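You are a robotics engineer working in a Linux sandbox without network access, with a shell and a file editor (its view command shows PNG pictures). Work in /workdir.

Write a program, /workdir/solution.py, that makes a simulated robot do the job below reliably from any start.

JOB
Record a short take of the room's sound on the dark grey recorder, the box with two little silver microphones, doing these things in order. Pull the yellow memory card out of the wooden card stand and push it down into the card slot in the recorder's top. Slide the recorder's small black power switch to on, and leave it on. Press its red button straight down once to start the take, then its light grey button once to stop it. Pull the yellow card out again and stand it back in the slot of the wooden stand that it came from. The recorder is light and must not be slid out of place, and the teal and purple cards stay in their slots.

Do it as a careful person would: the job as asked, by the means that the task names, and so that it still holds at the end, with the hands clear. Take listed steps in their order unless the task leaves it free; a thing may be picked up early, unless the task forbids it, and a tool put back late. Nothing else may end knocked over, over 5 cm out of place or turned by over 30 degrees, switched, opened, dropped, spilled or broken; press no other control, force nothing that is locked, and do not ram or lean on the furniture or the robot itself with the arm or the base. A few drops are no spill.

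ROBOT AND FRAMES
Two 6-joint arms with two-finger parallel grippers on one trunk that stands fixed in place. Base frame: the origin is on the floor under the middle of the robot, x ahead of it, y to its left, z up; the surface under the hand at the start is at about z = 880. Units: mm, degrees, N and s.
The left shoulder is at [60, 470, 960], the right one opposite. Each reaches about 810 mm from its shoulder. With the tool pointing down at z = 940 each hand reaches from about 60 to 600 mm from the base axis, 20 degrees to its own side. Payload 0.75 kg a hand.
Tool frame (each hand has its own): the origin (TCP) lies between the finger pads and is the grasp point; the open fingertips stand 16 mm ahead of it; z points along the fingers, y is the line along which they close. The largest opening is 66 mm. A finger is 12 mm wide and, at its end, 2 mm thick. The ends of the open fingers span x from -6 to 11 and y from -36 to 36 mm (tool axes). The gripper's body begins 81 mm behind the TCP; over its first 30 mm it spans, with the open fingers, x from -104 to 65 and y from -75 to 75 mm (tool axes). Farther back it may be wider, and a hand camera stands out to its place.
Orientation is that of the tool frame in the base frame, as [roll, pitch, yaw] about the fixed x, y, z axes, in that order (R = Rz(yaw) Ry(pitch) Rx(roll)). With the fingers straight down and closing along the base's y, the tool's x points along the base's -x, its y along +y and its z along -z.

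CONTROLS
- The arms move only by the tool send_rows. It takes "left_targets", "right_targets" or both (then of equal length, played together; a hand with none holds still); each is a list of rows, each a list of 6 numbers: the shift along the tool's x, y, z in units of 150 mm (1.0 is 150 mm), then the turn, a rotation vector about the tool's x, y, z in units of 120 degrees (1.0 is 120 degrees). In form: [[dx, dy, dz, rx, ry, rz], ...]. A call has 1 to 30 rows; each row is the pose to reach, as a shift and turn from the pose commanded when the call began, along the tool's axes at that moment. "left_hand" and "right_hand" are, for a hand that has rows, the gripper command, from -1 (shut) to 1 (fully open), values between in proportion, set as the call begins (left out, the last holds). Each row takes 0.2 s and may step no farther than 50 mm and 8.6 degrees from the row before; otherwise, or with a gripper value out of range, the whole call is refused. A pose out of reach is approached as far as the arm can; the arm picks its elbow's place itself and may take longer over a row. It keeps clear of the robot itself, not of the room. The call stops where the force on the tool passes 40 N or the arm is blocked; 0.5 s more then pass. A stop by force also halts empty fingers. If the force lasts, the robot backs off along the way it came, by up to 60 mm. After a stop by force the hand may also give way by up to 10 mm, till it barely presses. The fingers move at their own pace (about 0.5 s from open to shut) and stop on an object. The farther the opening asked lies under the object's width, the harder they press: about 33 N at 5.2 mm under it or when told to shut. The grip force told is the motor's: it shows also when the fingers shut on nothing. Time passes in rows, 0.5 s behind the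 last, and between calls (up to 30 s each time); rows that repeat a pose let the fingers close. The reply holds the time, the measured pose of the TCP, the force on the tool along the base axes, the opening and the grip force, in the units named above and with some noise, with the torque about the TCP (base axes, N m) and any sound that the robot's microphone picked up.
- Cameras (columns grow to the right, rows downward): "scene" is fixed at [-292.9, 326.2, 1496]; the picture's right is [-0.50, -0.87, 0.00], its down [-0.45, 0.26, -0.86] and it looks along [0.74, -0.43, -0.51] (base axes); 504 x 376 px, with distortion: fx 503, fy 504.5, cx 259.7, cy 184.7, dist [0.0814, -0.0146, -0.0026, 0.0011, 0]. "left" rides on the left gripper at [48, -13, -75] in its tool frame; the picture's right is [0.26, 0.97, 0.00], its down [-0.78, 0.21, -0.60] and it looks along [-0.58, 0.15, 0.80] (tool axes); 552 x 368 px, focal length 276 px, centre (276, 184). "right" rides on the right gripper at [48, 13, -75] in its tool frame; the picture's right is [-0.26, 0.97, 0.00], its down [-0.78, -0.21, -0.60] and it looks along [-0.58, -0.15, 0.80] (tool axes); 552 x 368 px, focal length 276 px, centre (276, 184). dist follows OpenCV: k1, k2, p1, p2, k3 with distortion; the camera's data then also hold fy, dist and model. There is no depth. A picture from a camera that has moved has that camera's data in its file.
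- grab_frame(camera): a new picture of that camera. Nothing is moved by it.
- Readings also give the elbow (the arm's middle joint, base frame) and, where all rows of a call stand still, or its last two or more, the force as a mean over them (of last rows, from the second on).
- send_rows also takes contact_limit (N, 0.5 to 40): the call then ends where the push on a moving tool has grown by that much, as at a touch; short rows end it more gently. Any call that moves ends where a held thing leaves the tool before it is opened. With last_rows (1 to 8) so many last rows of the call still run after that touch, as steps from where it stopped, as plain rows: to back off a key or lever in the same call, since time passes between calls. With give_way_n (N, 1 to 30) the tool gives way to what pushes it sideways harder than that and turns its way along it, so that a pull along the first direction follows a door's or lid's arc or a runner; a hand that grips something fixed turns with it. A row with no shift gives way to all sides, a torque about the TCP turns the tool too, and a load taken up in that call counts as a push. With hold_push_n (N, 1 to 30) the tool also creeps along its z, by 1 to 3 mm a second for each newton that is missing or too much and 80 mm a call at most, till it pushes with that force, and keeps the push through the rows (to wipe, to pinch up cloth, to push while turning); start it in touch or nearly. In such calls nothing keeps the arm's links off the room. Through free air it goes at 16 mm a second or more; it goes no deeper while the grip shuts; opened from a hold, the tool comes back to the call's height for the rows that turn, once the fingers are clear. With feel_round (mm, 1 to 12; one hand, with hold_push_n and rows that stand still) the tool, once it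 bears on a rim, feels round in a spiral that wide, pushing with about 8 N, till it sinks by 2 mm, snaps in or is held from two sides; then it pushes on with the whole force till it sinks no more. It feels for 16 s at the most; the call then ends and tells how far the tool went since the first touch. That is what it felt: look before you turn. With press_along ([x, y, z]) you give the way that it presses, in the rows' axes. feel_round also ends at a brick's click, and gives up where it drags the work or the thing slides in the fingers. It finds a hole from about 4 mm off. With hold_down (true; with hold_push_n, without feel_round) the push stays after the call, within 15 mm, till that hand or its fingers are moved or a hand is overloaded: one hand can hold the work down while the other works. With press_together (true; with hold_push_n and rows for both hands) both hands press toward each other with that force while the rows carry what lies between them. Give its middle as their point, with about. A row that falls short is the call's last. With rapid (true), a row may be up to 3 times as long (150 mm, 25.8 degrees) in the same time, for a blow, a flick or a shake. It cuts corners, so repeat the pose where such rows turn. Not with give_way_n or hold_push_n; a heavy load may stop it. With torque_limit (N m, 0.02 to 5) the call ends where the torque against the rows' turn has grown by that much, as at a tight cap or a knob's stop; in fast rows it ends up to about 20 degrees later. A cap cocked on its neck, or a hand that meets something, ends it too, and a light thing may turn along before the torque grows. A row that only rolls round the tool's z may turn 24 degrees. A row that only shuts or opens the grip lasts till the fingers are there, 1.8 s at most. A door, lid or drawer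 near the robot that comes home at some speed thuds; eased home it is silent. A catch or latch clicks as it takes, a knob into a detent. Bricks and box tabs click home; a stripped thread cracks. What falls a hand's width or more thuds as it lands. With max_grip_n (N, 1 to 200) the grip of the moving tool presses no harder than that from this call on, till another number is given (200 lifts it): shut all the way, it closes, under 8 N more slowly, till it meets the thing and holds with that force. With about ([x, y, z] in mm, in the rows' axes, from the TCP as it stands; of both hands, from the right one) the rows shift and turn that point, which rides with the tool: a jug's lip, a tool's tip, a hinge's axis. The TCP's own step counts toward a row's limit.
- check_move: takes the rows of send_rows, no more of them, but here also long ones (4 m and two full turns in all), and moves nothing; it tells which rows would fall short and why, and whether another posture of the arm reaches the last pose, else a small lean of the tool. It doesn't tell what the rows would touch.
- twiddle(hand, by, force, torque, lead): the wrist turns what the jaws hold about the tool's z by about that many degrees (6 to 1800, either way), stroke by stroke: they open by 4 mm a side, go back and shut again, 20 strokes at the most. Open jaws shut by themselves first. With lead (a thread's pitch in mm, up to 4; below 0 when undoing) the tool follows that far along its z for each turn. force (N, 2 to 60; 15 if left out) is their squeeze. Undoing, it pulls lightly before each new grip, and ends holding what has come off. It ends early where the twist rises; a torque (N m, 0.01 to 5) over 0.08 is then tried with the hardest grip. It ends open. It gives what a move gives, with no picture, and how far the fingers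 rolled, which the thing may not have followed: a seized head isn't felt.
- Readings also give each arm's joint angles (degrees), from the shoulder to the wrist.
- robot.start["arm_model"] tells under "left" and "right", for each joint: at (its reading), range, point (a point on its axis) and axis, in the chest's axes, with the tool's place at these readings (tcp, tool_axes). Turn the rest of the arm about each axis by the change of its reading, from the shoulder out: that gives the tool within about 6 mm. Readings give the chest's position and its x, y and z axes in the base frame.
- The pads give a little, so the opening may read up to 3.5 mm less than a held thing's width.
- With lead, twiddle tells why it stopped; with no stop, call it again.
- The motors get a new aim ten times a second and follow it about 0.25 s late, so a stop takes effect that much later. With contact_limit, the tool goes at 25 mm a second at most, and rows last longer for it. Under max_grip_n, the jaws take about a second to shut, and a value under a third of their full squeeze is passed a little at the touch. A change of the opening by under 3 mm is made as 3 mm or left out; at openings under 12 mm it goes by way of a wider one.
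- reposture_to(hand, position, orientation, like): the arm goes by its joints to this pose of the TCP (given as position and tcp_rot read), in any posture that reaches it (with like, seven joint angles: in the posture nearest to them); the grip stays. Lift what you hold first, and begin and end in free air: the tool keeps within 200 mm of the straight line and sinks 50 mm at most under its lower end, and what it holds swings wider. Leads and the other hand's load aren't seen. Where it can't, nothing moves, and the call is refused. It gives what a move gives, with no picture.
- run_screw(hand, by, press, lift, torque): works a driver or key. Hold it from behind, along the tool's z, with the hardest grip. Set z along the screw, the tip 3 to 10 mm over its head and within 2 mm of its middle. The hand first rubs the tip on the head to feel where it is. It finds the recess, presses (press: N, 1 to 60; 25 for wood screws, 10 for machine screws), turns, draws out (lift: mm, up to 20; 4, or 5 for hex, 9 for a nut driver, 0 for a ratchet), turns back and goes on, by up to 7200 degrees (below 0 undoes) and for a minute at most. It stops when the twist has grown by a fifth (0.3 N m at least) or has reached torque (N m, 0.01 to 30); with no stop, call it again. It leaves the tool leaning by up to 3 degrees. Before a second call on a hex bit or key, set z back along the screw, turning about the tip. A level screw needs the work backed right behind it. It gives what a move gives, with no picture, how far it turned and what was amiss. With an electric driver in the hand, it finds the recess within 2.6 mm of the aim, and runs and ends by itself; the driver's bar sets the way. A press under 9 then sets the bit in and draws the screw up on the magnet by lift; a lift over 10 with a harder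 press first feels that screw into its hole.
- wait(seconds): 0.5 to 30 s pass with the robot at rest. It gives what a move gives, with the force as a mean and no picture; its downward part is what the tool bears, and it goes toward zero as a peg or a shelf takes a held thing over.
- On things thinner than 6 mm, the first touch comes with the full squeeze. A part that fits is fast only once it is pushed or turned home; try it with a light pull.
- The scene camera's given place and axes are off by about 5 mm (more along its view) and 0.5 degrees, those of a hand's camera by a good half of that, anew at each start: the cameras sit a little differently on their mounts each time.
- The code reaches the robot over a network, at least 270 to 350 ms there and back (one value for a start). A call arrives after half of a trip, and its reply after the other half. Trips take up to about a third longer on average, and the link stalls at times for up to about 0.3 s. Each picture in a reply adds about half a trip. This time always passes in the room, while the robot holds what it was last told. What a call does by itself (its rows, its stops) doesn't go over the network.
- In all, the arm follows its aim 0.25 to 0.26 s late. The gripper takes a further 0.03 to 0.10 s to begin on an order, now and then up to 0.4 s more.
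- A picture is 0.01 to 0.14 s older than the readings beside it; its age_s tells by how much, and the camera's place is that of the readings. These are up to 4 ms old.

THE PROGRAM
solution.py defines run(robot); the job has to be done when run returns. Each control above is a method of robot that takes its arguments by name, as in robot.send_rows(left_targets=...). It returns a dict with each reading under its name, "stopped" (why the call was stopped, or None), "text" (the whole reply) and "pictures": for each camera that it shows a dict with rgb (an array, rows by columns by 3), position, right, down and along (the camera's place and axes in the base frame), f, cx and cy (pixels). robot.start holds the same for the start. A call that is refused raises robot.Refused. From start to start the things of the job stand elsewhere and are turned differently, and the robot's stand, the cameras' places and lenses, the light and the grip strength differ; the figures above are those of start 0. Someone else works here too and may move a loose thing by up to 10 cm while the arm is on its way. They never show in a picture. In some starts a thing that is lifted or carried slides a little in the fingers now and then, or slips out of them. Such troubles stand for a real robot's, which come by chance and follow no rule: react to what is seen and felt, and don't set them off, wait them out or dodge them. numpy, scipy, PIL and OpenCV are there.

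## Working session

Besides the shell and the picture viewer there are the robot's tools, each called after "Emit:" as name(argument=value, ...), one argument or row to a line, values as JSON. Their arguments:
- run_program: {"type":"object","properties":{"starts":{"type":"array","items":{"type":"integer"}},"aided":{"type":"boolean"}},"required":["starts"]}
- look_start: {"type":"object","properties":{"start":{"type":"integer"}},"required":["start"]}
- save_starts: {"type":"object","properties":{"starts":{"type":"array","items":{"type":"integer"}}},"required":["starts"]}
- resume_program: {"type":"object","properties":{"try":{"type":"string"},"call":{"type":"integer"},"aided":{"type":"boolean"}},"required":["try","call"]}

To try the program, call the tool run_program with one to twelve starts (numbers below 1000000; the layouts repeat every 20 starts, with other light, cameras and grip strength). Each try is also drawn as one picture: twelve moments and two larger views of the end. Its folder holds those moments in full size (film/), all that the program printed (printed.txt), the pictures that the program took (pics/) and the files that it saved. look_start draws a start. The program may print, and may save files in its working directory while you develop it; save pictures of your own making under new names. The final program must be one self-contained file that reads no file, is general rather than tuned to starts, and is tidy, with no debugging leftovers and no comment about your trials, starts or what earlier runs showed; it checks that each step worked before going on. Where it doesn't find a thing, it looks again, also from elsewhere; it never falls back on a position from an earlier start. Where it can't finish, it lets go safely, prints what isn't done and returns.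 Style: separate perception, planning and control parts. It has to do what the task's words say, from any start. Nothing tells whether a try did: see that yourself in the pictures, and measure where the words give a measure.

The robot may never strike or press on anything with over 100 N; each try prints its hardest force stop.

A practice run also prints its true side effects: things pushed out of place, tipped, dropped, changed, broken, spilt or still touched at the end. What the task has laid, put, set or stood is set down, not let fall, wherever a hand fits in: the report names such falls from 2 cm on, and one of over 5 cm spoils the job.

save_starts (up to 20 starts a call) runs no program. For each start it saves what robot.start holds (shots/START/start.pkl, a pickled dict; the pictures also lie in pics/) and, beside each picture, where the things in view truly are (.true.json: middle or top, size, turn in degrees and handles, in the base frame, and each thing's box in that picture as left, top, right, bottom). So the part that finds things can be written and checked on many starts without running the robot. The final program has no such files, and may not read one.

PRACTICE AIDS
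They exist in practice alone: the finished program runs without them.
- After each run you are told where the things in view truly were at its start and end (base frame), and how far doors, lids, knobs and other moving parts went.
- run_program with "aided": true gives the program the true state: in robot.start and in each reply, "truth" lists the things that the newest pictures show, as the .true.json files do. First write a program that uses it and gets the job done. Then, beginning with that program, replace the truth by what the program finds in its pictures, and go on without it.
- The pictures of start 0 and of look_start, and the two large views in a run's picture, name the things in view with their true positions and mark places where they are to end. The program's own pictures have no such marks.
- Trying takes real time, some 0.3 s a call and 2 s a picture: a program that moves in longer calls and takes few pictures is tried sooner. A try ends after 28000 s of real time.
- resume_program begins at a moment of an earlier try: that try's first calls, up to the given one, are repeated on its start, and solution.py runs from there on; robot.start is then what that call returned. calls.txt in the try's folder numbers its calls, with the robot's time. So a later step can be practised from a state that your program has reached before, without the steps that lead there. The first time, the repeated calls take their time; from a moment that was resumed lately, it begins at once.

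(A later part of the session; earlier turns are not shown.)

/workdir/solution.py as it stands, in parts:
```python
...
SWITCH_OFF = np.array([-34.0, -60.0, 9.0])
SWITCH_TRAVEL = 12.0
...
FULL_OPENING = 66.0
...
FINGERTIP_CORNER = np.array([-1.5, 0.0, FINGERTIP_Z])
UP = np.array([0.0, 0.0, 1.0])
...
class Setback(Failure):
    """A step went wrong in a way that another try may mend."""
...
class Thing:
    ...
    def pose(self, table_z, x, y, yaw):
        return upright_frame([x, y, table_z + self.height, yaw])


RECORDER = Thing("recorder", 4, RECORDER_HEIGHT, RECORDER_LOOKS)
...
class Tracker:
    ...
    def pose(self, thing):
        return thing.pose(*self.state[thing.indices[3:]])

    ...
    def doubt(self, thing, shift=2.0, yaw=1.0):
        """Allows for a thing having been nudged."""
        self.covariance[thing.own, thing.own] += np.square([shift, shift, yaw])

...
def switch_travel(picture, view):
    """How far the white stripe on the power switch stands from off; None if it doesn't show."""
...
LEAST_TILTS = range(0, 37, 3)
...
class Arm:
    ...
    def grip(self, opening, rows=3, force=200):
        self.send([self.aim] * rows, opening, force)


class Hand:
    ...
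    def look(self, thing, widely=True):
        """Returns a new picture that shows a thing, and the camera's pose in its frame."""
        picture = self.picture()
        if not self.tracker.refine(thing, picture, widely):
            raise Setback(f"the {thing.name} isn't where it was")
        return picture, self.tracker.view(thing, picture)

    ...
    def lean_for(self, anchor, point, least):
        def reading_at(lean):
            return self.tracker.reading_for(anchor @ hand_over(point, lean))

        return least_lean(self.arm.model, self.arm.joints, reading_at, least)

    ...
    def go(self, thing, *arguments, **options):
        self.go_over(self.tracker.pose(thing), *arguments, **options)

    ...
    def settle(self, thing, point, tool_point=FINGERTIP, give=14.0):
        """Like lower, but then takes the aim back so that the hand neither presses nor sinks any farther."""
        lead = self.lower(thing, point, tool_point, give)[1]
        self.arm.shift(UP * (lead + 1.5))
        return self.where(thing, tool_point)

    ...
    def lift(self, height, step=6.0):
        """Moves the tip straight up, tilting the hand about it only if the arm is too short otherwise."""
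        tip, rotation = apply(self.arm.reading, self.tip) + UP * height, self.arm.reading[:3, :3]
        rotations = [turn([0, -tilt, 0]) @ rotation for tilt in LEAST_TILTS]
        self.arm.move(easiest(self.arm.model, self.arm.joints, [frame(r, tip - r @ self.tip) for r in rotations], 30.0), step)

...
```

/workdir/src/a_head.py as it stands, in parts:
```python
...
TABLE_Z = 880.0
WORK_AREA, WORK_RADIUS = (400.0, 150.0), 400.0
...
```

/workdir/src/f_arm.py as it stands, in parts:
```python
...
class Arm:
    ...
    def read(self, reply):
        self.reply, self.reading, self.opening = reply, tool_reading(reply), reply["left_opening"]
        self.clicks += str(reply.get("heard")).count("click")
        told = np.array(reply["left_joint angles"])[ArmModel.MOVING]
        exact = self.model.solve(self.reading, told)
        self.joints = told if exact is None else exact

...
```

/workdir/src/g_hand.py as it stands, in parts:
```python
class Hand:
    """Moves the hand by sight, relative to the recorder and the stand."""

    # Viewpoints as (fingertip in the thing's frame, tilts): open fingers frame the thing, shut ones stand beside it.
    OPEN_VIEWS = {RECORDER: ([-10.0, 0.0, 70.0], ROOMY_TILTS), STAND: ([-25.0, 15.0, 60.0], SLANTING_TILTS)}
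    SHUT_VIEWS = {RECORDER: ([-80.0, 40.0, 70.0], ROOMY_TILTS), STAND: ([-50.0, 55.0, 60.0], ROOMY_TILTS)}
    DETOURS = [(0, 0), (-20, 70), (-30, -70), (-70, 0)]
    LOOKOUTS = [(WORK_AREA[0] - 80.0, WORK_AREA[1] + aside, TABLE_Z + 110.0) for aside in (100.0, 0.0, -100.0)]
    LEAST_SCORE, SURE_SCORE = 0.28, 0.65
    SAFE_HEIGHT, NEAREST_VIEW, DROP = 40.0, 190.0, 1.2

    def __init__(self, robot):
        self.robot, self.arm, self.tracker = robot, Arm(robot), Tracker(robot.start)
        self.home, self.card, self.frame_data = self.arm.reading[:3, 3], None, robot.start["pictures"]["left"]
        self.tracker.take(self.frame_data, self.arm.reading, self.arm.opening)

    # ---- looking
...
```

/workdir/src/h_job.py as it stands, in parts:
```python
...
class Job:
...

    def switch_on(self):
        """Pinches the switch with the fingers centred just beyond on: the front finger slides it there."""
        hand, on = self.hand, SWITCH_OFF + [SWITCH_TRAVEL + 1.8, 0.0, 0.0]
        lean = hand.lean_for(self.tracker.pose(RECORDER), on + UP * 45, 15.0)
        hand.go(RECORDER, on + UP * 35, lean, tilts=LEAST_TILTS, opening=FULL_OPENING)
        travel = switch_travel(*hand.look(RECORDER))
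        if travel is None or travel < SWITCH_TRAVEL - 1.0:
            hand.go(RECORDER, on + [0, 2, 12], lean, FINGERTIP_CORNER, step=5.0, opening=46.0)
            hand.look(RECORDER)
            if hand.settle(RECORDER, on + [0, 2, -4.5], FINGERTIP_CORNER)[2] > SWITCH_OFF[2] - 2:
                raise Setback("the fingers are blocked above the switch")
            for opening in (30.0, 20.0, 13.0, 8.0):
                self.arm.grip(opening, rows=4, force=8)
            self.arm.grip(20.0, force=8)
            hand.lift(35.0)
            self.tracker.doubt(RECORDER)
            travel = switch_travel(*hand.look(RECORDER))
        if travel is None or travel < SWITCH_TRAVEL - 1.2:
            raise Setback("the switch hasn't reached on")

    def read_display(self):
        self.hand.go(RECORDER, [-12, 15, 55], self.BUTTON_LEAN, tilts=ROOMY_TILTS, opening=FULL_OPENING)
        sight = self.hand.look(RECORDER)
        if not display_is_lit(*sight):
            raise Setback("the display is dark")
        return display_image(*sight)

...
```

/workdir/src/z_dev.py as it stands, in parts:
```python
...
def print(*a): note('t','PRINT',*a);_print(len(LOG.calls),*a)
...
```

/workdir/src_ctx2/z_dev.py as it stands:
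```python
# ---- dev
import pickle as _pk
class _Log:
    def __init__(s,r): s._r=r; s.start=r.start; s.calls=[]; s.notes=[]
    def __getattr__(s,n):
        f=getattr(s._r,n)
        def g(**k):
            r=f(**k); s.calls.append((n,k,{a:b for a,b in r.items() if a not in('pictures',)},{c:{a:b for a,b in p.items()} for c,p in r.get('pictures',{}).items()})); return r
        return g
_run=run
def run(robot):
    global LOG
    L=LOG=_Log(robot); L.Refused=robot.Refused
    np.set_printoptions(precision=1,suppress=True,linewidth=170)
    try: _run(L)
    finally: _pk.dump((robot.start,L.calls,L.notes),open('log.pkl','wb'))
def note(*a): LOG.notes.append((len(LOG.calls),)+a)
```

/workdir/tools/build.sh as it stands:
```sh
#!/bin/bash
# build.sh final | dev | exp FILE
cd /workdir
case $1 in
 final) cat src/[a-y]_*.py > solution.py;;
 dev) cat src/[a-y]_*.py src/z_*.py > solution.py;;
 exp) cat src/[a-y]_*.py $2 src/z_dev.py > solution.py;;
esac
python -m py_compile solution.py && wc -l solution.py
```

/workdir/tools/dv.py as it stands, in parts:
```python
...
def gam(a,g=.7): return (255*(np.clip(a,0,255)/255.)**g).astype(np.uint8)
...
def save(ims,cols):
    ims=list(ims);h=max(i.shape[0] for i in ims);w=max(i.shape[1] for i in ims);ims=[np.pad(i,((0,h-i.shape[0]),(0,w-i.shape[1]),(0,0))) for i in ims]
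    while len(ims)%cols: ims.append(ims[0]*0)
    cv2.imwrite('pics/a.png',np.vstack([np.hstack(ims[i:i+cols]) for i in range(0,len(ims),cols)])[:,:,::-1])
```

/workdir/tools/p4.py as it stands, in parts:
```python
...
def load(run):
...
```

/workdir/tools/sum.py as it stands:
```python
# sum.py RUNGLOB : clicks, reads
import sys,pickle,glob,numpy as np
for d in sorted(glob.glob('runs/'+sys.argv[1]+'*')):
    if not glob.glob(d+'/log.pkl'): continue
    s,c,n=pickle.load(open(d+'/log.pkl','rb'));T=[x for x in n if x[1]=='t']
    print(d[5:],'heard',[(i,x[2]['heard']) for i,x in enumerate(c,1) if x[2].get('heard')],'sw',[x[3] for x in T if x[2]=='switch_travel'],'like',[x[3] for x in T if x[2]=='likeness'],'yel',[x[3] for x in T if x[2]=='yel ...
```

```bash
cd /workdir; python - <<'E'
exec(open('tools/dv.py').read())
ims=[]
for d in sorted(glob.glob('runs/037*')):
    s,c,n=pickle.load(open(d+'/log.pkl','rb'))
    print(d,[x[3:] for x in n if x[1]=='t' and x[2]=='spot'],[x[3] for x in n if x[1]=='t' and x[2]=='move'])
    if d[-4:] in('1007','2016','1002'):
        ims+=[cv2.resize(gam(x[3]['left']['rgb']),(414,276)) for x in c if 'left' in x[3]][2:5]
save(ims,3)
E
```

```text
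runs/037_start1002 [('reco', 1.0, [300.0, 182.0, 10.0]), ('card', 1.2799999713897705, [270.0, -1.0, 0.0])] [[-0.4, 0.6, 0.4], [1.5, -0.3, -5.0], [-1.2, 4.6, -4.3], [-1.5, 0.2, 0.3], [0.4, -4.4, 4.4]]
runs/037_start1007 [('reco', 0.9599999785423279, [567.0, 182.0, 0.0]), ('card', 0.550000011920929, [531.0, 14.0, -30.0])] [[-0.1, 0.1, -0.4], [-0.6, 0.1, 2.9], [-1.6, 2.1, -7.8], [0.6, -0.1, -1.1], [-0.6, -3.9, 0.5]]
runs/037_start1011 [('reco', 1.149999976158142, [516.0, 167.0, 0.0]), ('card', 1.1299999952316284, [492.0, 14.0, 0.0])] [[0.4, 0.9, 1.2], [-0.6, -1.4, 1.6], [-1.7, 3.9, -9.4], [0.1, 1.0, -0.1], [1.6, -1.2, -0.4]]
runs/037_start1014 [('reco', 1.2699999809265137, [384.0, 293.0, 0.0]), ('card', 1.340000033378601, [345.0, 113.0, 0.0])] [[-1.2, 0.7, 1.6], [-0.9, 0.3, -5.1], [0.5, 0.8, -6.5], [-0.5, 0.7, -2.1], [0.9, -2.1, 0.7]]
runs/037_start1018 [('reco', 1.3300000429153442, [510.0, 224.0, 0.0]), ('card', 1.0800000429153442, [480.0, 53.0, 0.0])] [[0.3, 0.9, -0.9], [0.2, -0.9, 0.5], [-0.6, 0.8, -3.7], [0.5, 0.3, 0.6], [-1.2, -0.9, 0.0]]
runs/037_start2016 [('reco', 0.9100000262260437, [501.0, 182.0, 0.0]), ('card', 0.5, [477.0, 11.0, 0.0])] [[0.2, 0.0, 0.0], [-1.0, 0.8, 1.9], [-1.2, 1.3, -6.7], [-0.9, -2.2, -3.0], [-1.9, -1.6, 3.0]]
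```

View /workdir/pics/a.png

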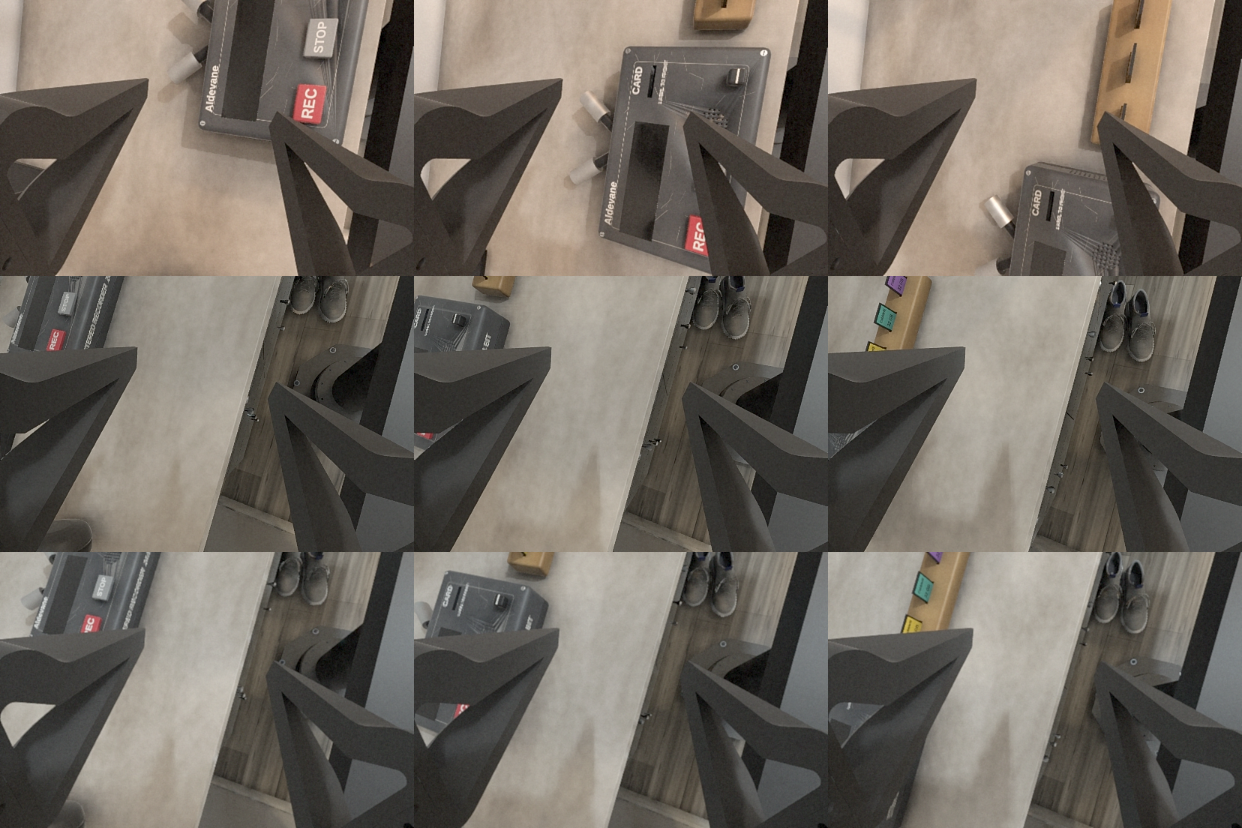

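```bash
cd /workdir; python - <<'E'
s=open('src/g_hand.py').read()
s=s.replace('''    LOOKOUTS = [(WORK_AREA[0] - 80.0, WORK_AREA[1] + aside, TABLE_Z + 110.0) for aside in (100.0, 0.0, -100.0)]
''','''    LOOKOUTS = np.r_[WORK_AREA, TABLE_Z] + [(-80, 100, 110), (-50, -20, 110), (-20, -130, 110)]
''')
open('src/g_hand.py','w').write(s)
E
tools/build.sh dev
```

```text
1280 solution.py
```

Emit:
run_program(
  starts=[2016,1007],
  aided=true,
)

```text
start 2016: the program ran to its end; ended at 288 s after 240 calls; force stops 0; side effects: none; picture: runs/038_start2016/film.png
truly, at the start (base frame, mm): memory card middle [484.0, 45.0, 902.0], turned -90.0 degrees; recorder power switch middle [470.0, 120.0, 923.0], slid to 0.0 (shut 0.0, open 12.0); recorder's red button middle [476.0, 235.0, 920.0], slid to -0.0 (shut 0.0, open 2.0); recorder's grey button middle [476.0, 190.0, 920.0], slid to -0.0 (shut 0.0, open 2.0); card stand's left slot top [484.0, 45.0, 886.0], turned -90.0 degrees; effects channel fader middle [367.0, -539.0, 939.0], slid to -0.0 (shut 0.0, open 56.0); aux channel fader middle [365.0, -508.0, 939.0], slid to -0.0 (shut 0.0, open 56.0); main fader middle [369.0, -600.0, 939.0], slid to -0.0 (shut 0.0, open 56.0); computer channel fader middle [364.0, -477.0, 939.0], slid to -0.0 (shut 0.0, open 56.0); keys channel fader middle [363.0, -446.0, 939.0], slid to -0.0 (shut 0.0, open 56.0); guitar channel fader middle [361.0, -415.0, 939.0], slid to -0.0 (shut 0.0, open 56.0); effects pan knob middle [460.0, -535.0, 951.0], turned to 135.0 degrees (shut 0.0, open 270.0); aux pan knob middle [458.0, -504.0, 951.0], turned to 135.0 degrees (shut 0.0, open 270.0); computer pan knob middle [457.0, -473.0, 951.0], turned to 135.0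 degrees (shut 0.0, open 270.0); desk recorder middle [528.0, 180.0, 899.0], turned -90.0 degrees; microphone channel fader middle [360.0, -384.0, 939.0], slid to -0.0 (shut 0.0, open 56.0)
truly, at the end (base frame, mm): memory card middle [484.0, 44.0, 902.0], turned -88.0 degrees; recorder's card slot top [529.0, 125.0, 906.0], turned -90.0 degrees; recorder power switch middle [482.0, 120.0, 923.0], slid to 12.0 (shut 0.0, open 12.0); recorder's red button middle [476.0, 235.0, 920.0], slid to -0.0 (shut 0.0, open 2.0); recorder's grey button middle [476.0, 190.0, 920.0], slid to -0.0 (shut 0.0, open 2.0); card stand's left slot top [484.0, 45.0, 886.0], turned -90.0 degrees; effects channel fader middle [367.0, -539.0, 939.0], slid to -0.0 (shut 0.0, open 56.0); aux channel fader middle [365.0, -508.0, 939.0], slid to -0.0 (shut 0.0, open 56.0); main fader middle [369.0, -600.0, 939.0], slid to -0.0 (shut 0.0, open 56.0); computer channel fader middle [364.0, -477.0, 939.0], slid to -0.0 (shut 0.0, open 56.0); keys channel fader middle [363.0, -446.0, 939.0], slid to -0.0 (shut 0.0, open 56.0); guitar channel fader middle [361.0, -415.0, 939.0], slid to -0.0 (shut 0.0, open 56.0); effects pan knob middle [460.0, -535.0, 951.0], turned to 135.0 degrees (shut 0.0, open 270.0); aux pan knob middle [458.0, -504.0, 951.0], turned to 135.0 degrees (shut 0.0, open 270.0); computer pan knob middle [457.0, -473.0, 951.0], turned to 135.0 degrees (shut 0.0, open 270.0); desk recorder middle [528.0, 180.0, 899.0], turned -90.0 degrees
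truly, parts that move: recorder power switch slides from 0 (shut) to 12 (open) mm: 0 at the start, 0 to 12 on the way, 12 at the end; recorder's red button slides from 0 (shut) to 2 (open) mm: -0 at the start, -0 to 2 on the way, -0 at the end; recorder's grey button slides from 0 (shut) to 2 (open) mm: -0 at the start, -0 to 2 on the way, -0 at the end; effects channel fader slides from 0 (shut) to 56 (open) mm: -0 at the start, -0 to -0 on the way, -0 at the end; aux channel fader slides from 0 (shut) to 56 (open) mm: -0 at the start, -0 to -0 on the way, -0 at the end; main fader slides from 0 (shut) to 56 (open) mm: -0 at the start, -0 to -0 on the way, -0 at the end; computer channel fader slides from 0 (shut) to 56 (open) mm: -0 at the start, -0 to -0 on the way, -0 at the end; keys channel fader slides from 0 (shut) to 56 (open) mm: -0 at the start, -0 to -0 on the way, -0 at the end
239 The take is recorded and the yellow card is back in the stand.

start 1007: the program ran to its end; ended at 329 s after 255 calls; force stops 0; side effects: none; picture: runs/038_start1007/film.png
truly, at the start (base frame, mm): recorder's card slot top [588.0, 125.0, 906.0], turned -90.0 degrees; recorder's red button middle [535.0, 235.0, 920.0], slid to -0.0 (shut 0.0, open 2.0); recorder's grey button middle [535.0, 190.0, 920.0], slid to -0.0 (shut 0.0, open 2.0); card stand's left slot top [543.0, 45.0, 886.0], turned -90.0 degrees; effects channel fader middle [367.0, -539.0, 939.0], slid to -0.0 (shut 0.0, open 56.0); aux channel fader middle [365.0, -508.0, 939.0], slid to -0.0 (shut 0.0, open 56.0); main fader middle [369.0, -600.0, 939.0], slid to -0.0 (shut 0.0, open 56.0); computer channel fader middle [364.0, -477.0, 939.0], slid to -0.0 (shut 0.0,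 open 56.0); keys channel fader middle [363.0, -446.0, 939.0], slid to -0.0 (shut 0.0, open 56.0); guitar channel fader middle [361.0, -415.0, 939.0], slid to -0.0 (shut 0.0, open 56.0); effects pan knob middle [460.0, -535.0, 951.0], turned to 135.0 degrees (shut 0.0, open 270.0); aux pan knob middle [458.0, -504.0, 951.0], turned to 135.0 degrees (shut 0.0, open 270.0); computer pan knob middle [457.0, -473.0, 951.0], turned to 135.0 degrees (shut 0.0, open 270.0); microphone channel fader middle [360.0, -384.0, 939.0], slid to -0.0 (shut 0.0, open 56.0); effects send knob middle [490.0, -534.0, 957.0], turned to 135.0 degrees (shut 0.0, open 270.0); aux send knob middle [489.0, -503.0, 957.0], turned to 135.0 degrees (shut 0.0, open 270.0)
truly, at the end (base frame, mm): memory card middle [542.0, 45.0, 902.0], turned -89.0 degrees; recorder's card slot top [588.0, 126.0, 906.0], turned -90.0 degrees; recorder power switch middle [540.0, 121.0, 923.0], slid to 11.3 (shut 0.0, open 12.0); recorder's red button middle [535.0, 236.0, 920.0], slid to -0.0 (shut 0.0, open 2.0); recorder's grey button middle [535.0, 191.0, 920.0], slid to -0.0 (shut 0.0, open 2.0); card stand's left slot top [542.0, 45.0, 886.0], turned -90.0 degrees; effects channel fader middle [367.0, -539.0, 939.0], slid to -0.0 (shut 0.0, open 56.0); aux channel fader middle [365.0, -508.0, 939.0], slid to -0.0 (shut 0.0, open 56.0); main fader middle [369.0, -600.0, 939.0], slid to -0.0 (shut 0.0, open 56.0); computer channel fader middle [364.0, -477.0, 939.0], slid to -0.0 (shut 0.0, open 56.0); keys channel fader middle [363.0, -446.0, 939.0], slid to -0.0 (shut 0.0, open 56.0); guitar channel fader middle [361.0, -415.0, 939.0], slid to -0.0 (shut 0.0, open 56.0); effects pan knob middle [460.0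, -535.0, 951.0], turned to 135.0 degrees (shut 0.0, open 270.0); aux pan knob middle [458.0, -504.0, 951.0], turned to 135.0 degrees (shut 0.0, open 270.0); computer pan knob middle [457.0, -473.0, 951.0], turned to 135.0 degrees (shut 0.0, open 270.0); microphone channel fader middle [360.0, -384.0, 939.0], slid to -0.0 (shut 0.0, open 56.0)
truly, parts that move: recorder's red button slides from 0 (shut) to 2 (open) mm: -0 at the start, -0 to 2 on the way, -0 at the end; recorder's grey button slides from 0 (shut) to 2 (open) mm: -0 at the start, -0 to 2 on the way, -0 at the end; effects channel fader slides from 0 (shut) to 56 (open) mm: -0 at the start, -0 to -0 on the way, -0 at the end; aux channel fader slides from 0 (shut) to 56 (open) mm: -0 at the start, -0 to -0 on the way, -0 at the end; main fader slides from 0 (shut) to 56 (open) mm: -0 at the start, -0 to -0 on the way, -0 at the end; computer channel fader slides from 0 (shut) to 56 (open) mm: -0 at the start, -0 to -0 on the way, -0 at the end; keys channel fader slides from 0 (shut) to 56 (open) mm: -0 at the start, -0 to -0 on the way, -0 at the end; guitar channel fader slides from 0 (shut) to 56 (open) mm: -0 at the start, -0 to -0 on the way, -0 at the end
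254 The take is recorded and the yellow card is back in the stand.
```

```bash
cd /workdir; python tools/sum.py 038; python - <<'E'
exec(open('tools/dv.py').read())
for d in sorted(glob.glob('runs/038*')):
    s,c,n=pickle.load(open(d+'/log.pkl','rb'))
    print(d,[x[3:] for x in n if x[1]=='t' and x[2]=='spot'])
    T=[x for x in n if x[1]=='t']
    i=[k for k,x in enumerate(T) if x[2]=='switch_travel']
    for x in T[i[0]-1:i[-1]+1]: print(x)
    for k in range(T[i[0]][0],T[i[-1]][0]):
        if c[k][0]=='send_rows': print(k,c[k][1].get('left_hand'),c[k][2]['left_opening'],c[k][2]['left_gripper_force'],c[k][2]['left_position'])
E
ls runs/038_start1007; grep -h -o "power switch[^;]*" runs/03[06]*/*.txt | head -30
```

```text
038_start1007 heard [(131, 'click'), (156, 'click')] sw [0.0, 11.4] like [1.0, 0.22, 0.24, 0.93] yel [0.99, 0.0, 0.0, 0.72, 1.0] minagree 0.93 mount [0.93]
038_start2016 heard [(146, 'click'), (163, 'click')] sw [0.0, 12.0] like [1.0, 0.24, 0.25, 0.94] yel [1.0, 0.0, 0.0, 1.0, 1.0] minagree 0.9 mount [0.95]
runs/038_start1007 [('reco', 0.949999988079071, [567.0, 182.0, 0.0]), ('card', 0.23999999463558197, [540.0, 44.0, 80.0]), ('reco', 0.949999988079071, [567.0, 182.0, 0.0]), ('card', 0.47999998927116394, [537.0, 5.0, -10.0]), ('reco', 0.6499999761581421, [563.0, 184.0, 0.0]), ('card', 0.6100000143051147, [542.2, 1.3, 0.0])]
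(92, 't', 'refine', 'reco', 'main', True, (232, 239, 0.97), [-3.1, -0.4, 2.2, 875.2, 561.8, 180.9, -0.4, 542.1, 0.9, 0.1])
(92, 't', 'switch_travel', 0.0)
(93, 't', 'move', [0.8, 0.0, 1.6], [-0.0, -0.8, 0.6, 0.5, -0.5, -0.2], 49.6)
(94, 't', 'refine', 'reco', 'main', True, (154, 168, 0.93), [-3.1, -0.4, 2.3, 875.5, 561.5, 180.8, -0.5, 542.0, 0.9, 0.1])
(106, 't', 'lower', [-0.9, -0.1, 3.5], 0.0)
(113, 't', 'move', [-0.5, -1.7, -6.2], [-0.0, -1.2, 0.4, -0.2, -0.3, 0.3], 47.7)
(114, 't', 'refine', 'reco', 'main', True, (111, 117, 0.95), [-3.1, -0.5, 2.3, 874.8, 562.4, 180.7, -0.1, 542.0, 0.9, 0.1])
(114, 't', 'switch_travel', 11.4)
92 0.39393939393939403 46.1 0.0 [542.1, 130.0, 950.3]
94 None 46.1 0.0 [541.6, 129.9, 947.6]
95 None 46.1 0.1 [541.1, 129.5, 944.9]
96 None 46.1 0.1 [540.6, 129.0, 942.5]
97 None 46.1 0.0 [541.2, 130.0, 942.3]
98 None 46.1 0.0 [541.1, 130.3, 940.9]
99 None 46.1 0.0 [541.3, 130.2, 940.0]
100 None 46.1 0.0 [541.5, 130.2, 939.6]
101 None 46.1 0.1 [541.6, 130.5, 937.8]
102 None 46.1 0.0 [540.7, 130.0, 935.2]
103 None 46.1 0.0 [540.8, 129.8, 934.9]
104 None 46.1 0.0 [541.1, 129.3, 934.6]
105 None 46.1 0.1 [540.1, 129.8, 931.5]
106 None 46.1 0.1 [539.9, 129.8, 931.1]
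107 -0.09090909090909094 31.4 0.1 [539.0, 129.2, 932.1]
108 -0.3939393939393939 19.6 0.4 [539.2, 129.4, 931.7]
109 -0.6060606060606061 14.6 0.1 [539.0, 128.7, 930.8]
110 -0.7575757575757576 10.5 10.1 [538.9, 128.7, 930.5]
111 -0.3939393939393939 20.4 0.1 [539.1, 128.8, 930.4]
112 None 20.4 0.1 [538.6, 127.1, 959.2]
runs/038_start2016 [('reco', 0.699999988079071, [525.0, 188.0, 10.0]), ('card', 0.30000001192092896, [423.0, 449.0, -20.0]), ('reco', 1.0, [501.0, 182.0, 0.0]), ('card', 0.6600000262260437, [477.0, 5.0, 0.0]), ('reco', 0.6299999952316284, [506.0, 184.0, 0.0]), ('card', 0.6100000143051147, [479.3, -4.9, 0.0])]
(108, 't', 'refine', 'reco', 'main', True, (243, 262, 0.93), [-2.8, 3.2, 2.4, 878.0, 503.7, 177.3, -0.0, 483.8, -2.9, 0.4])
(108, 't', 'switch_travel', 0.0)
(109, 't', 'move', [0.3, -2.0, 0.1], [-0.1, -0.9, 0.6, 0.2, -0.3, -0.2], 60.9)
(110, 't', 'refine', 'reco', 'main', True, (208, 230, 0.9), [-2.8, 3.2, 2.4, 879.6, 503.7, 176.7, -0.2, 483.8, -3.3, 0.4])
(122, 't', 'lower', [0.1, 0.4, 4.2], 1.9)
(129, 't', 'move', [-0.9, 0.3, -5.2], [-0.1, -1.1, -0.1, 0.3, 0.1, -0.1], 58.1)
(130, 't', 'refine', 'reco', 'main', True, (125, 127, 0.98), [-2.8, 3.1, 2.4, 878.2, 504.3, 177.3, 0.3, 483.9, -3.2, 0.4])
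(130, 't', 'switch_travel', 12.0)
108 0.39393939393939403 45.7 0.0 [483.7, 120.0, 952.9]
110 None 45.7 0.1 [483.6, 120.7, 950.9]
111 None 45.7 0.1 [482.8, 121.4, 947.8]
112 None 45.7 0.0 [482.9, 121.6, 947.0]
113 None 45.7 0.1 [483.1, 121.6, 946.6]
114 None 45.7 0.1 [483.8, 121.3, 946.1]
115 None 45.7 0.0 [483.3, 121.4, 944.9]
116 None 45.7 0.0 [483.7, 121.5, 943.3]
117 None 45.7 0.0 [484.0, 121.4, 942.6]
118 None 45.7 0.1 [483.1, 122.0, 940.0]
119 None 45.7 0.0 [483.5, 121.9, 939.1]
120 None 45.7 0.0 [483.6, 121.9, 938.6]
121 None 45.7 0.0 [483.6, 121.8, 937.7]
122 None 45.7 0.1 [483.2, 121.9, 937.4]
123 -0.09090909090909094 29.5 0.1 [482.4, 120.9, 937.0]
124 -0.3939393939393939 21.6 0.1 [482.5, 121.0, 936.7]
125 -0.6060606060606061 13.7 0.2 [482.4, 121.0, 936.5]
126 -0.7575757575757576 10.4 8.9 [482.5, 121.1, 936.3]
127 -0.3939393939393939 20.5 0.0 [482.2, 120.6, 936.3]
128 None 20.5 0.1 [481.3, 120.9, 966.1]
calls.txt
film
film.png
log.pkl
pics
printed.txt
solution.py
```

```bash
cd /workdir; python - <<'E'
import glob,pickle,collections
v=[]
for d in sorted(glob.glob('runs/0[123]*')):
    if not glob.glob(d+'/log.pkl') or d[5:8] in('033','034') or d[5:8]<'017': continue
    try: s,c,n=pickle.load(open(d+'/log.pkl','rb'))
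    except Exception as e: continue
    x=[x[3] for x in n if x[1]=='t' and x[2]=='switch_travel']
    if x: print(d[5:],x,end=' | ')
E
sed -n '/^def switch_travel/,/^def /p' src/d_read.py
```

```text
017_start17 [0.2, 12.2] | 017_start2 [0.0, 12.0] | 017_start4 [0.0, 12.0] | 017_start7 [0.0, 12.2] | 018_start10 [0.0, 11.8] | 018_start11 [0.0, 11.0] | 018_start6 [0.0, 11.4] | 018_start7 [0.2, 12.0] | 018_start8 [0.2, 11.2] | 018_start9 [0.0, 11.4] | 019_start11 [0.0, 11.8] | 019_start14 [0.0, 12.0] | 019_start15 [0.2, 12.0] | 019_start19 [0.0, 12.2] | 019_start9 [0.0, 11.6] | 021_start11 [0.0, 12.0] | 021_start8 [0.2, 11.4] | 022_start4 [0.0, 12.0] | 022_start8 [0.2, 11.6] | 023_start17 [0.2, 12.0] | 023_start4 [0.0, 12.0] | 024_start100 [0.0, 12.0] | 024_start101 [0.2, 11.8] | 024_start103 [0.0, 12.0] | 024_start105 [0.0, 12.0] | 024_start112 [0.2, 12.0] | 024_start113 [0.2, 12.0] | 025_start116 [0.0, 11.2] | 025_start118 [0.0, 11.6] | 028_start76 [0.0, 12.0] | 029_start102 [0.0, 12.0] | 029_start107 [0.0, 10.6, 10.6, 12.0] | 029_start45 [0.0, 11.6] | 031_start1004 [0.0, 12.0] | 031_start1011 [0.2, 11.4] | 031_start1018 [0.0, 11.8] | 038_start1007 [0.0, 11.4] | 038_start2016 [0.0, 12.0] | def switch_travel(picture, view):
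    """How far the white stripe on the power switch stands from off; None if it doesn't show."""
    cell, margin = 0.2, 4.0
    pixels = picture.project(view, grid(SWITCH_OFF + [SWITCH_TRAVEL / 2, 0, 0], 0, 1, (SWITCH_TRAVEL + 2 * margin, 6.0), cell))
    profile = np.median(picture.sample(GREY, pixels), axis=1)
    ridge = gaussian_filter1d(profile, 3.0) - gaussian_filter1d(profile, 12.0)
    peak = ridge.argmax()
    return peak * cell - margin if picture.shows(pixels[peak]).all() and ridge[peak] > 15.0 else None


def display_image(picture, view):
```

```bash
cd /workdir; python - <<'E'
s=open('src/h_job.py').read()
a=s.index('    def switch_on(self)');b=s.index('    def read_display')
s=s[:a]+'''    def switch_is_on(self):
        travel = switch_travel(*self.hand.look(RECORDER))
        return travel is not None and travel > SWITCH_TRAVEL - (0.5 if self.misses < 2 else 1.2)

    def switch_on(self):
        """Pinches the switch with the fingers centred just beyond on: the front finger slides it there."""
        hand, on = self.hand, SWITCH_OFF + [SWITCH_TRAVEL + 2.2, 0.0, 0.0]
        lean = hand.lean_for(self.tracker.pose(RECORDER), on + UP * 45, 15.0)
        hand.go(RECORDER, on + UP * 35, lean, tilts=LEAST_TILTS, opening=FULL_OPENING)
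        if self.switch_is_on():
            return
        hand.go(RECORDER, on + [0, 2, 12], lean, FINGERTIP_CORNER, step=5.0, opening=46.0)
        hand.look(RECORDER)
        if hand.settle(RECORDER, on + [0, 2, -4.5], FINGERTIP_CORNER)[2] > SWITCH_OFF[2] - 2:
            raise Setback("the fingers are blocked above the switch")
        for opening in (30.0, 20.0, 13.0, 8.0):
            self.arm.grip(opening, rows=4, force=8)
        self.arm.grip(20.0, force=8)
        hand.lift(35.0)
        self.tracker.doubt(RECORDER)
        if not self.switch_is_on():
            self.misses += 1
            raise Setback("the switch hasn't gone all the way to on")

'''+s[b:]
open('src/h_job.py','w').write(s)
E
tools/build.sh final; cp solution.py tools/final_v3.py; python -m pyflakes solution.py 2>&1 | head; awk 'length>140' solution.py | wc -l
```

```text
1240 solution.py
python3.13: No module named pyflakes
0
```

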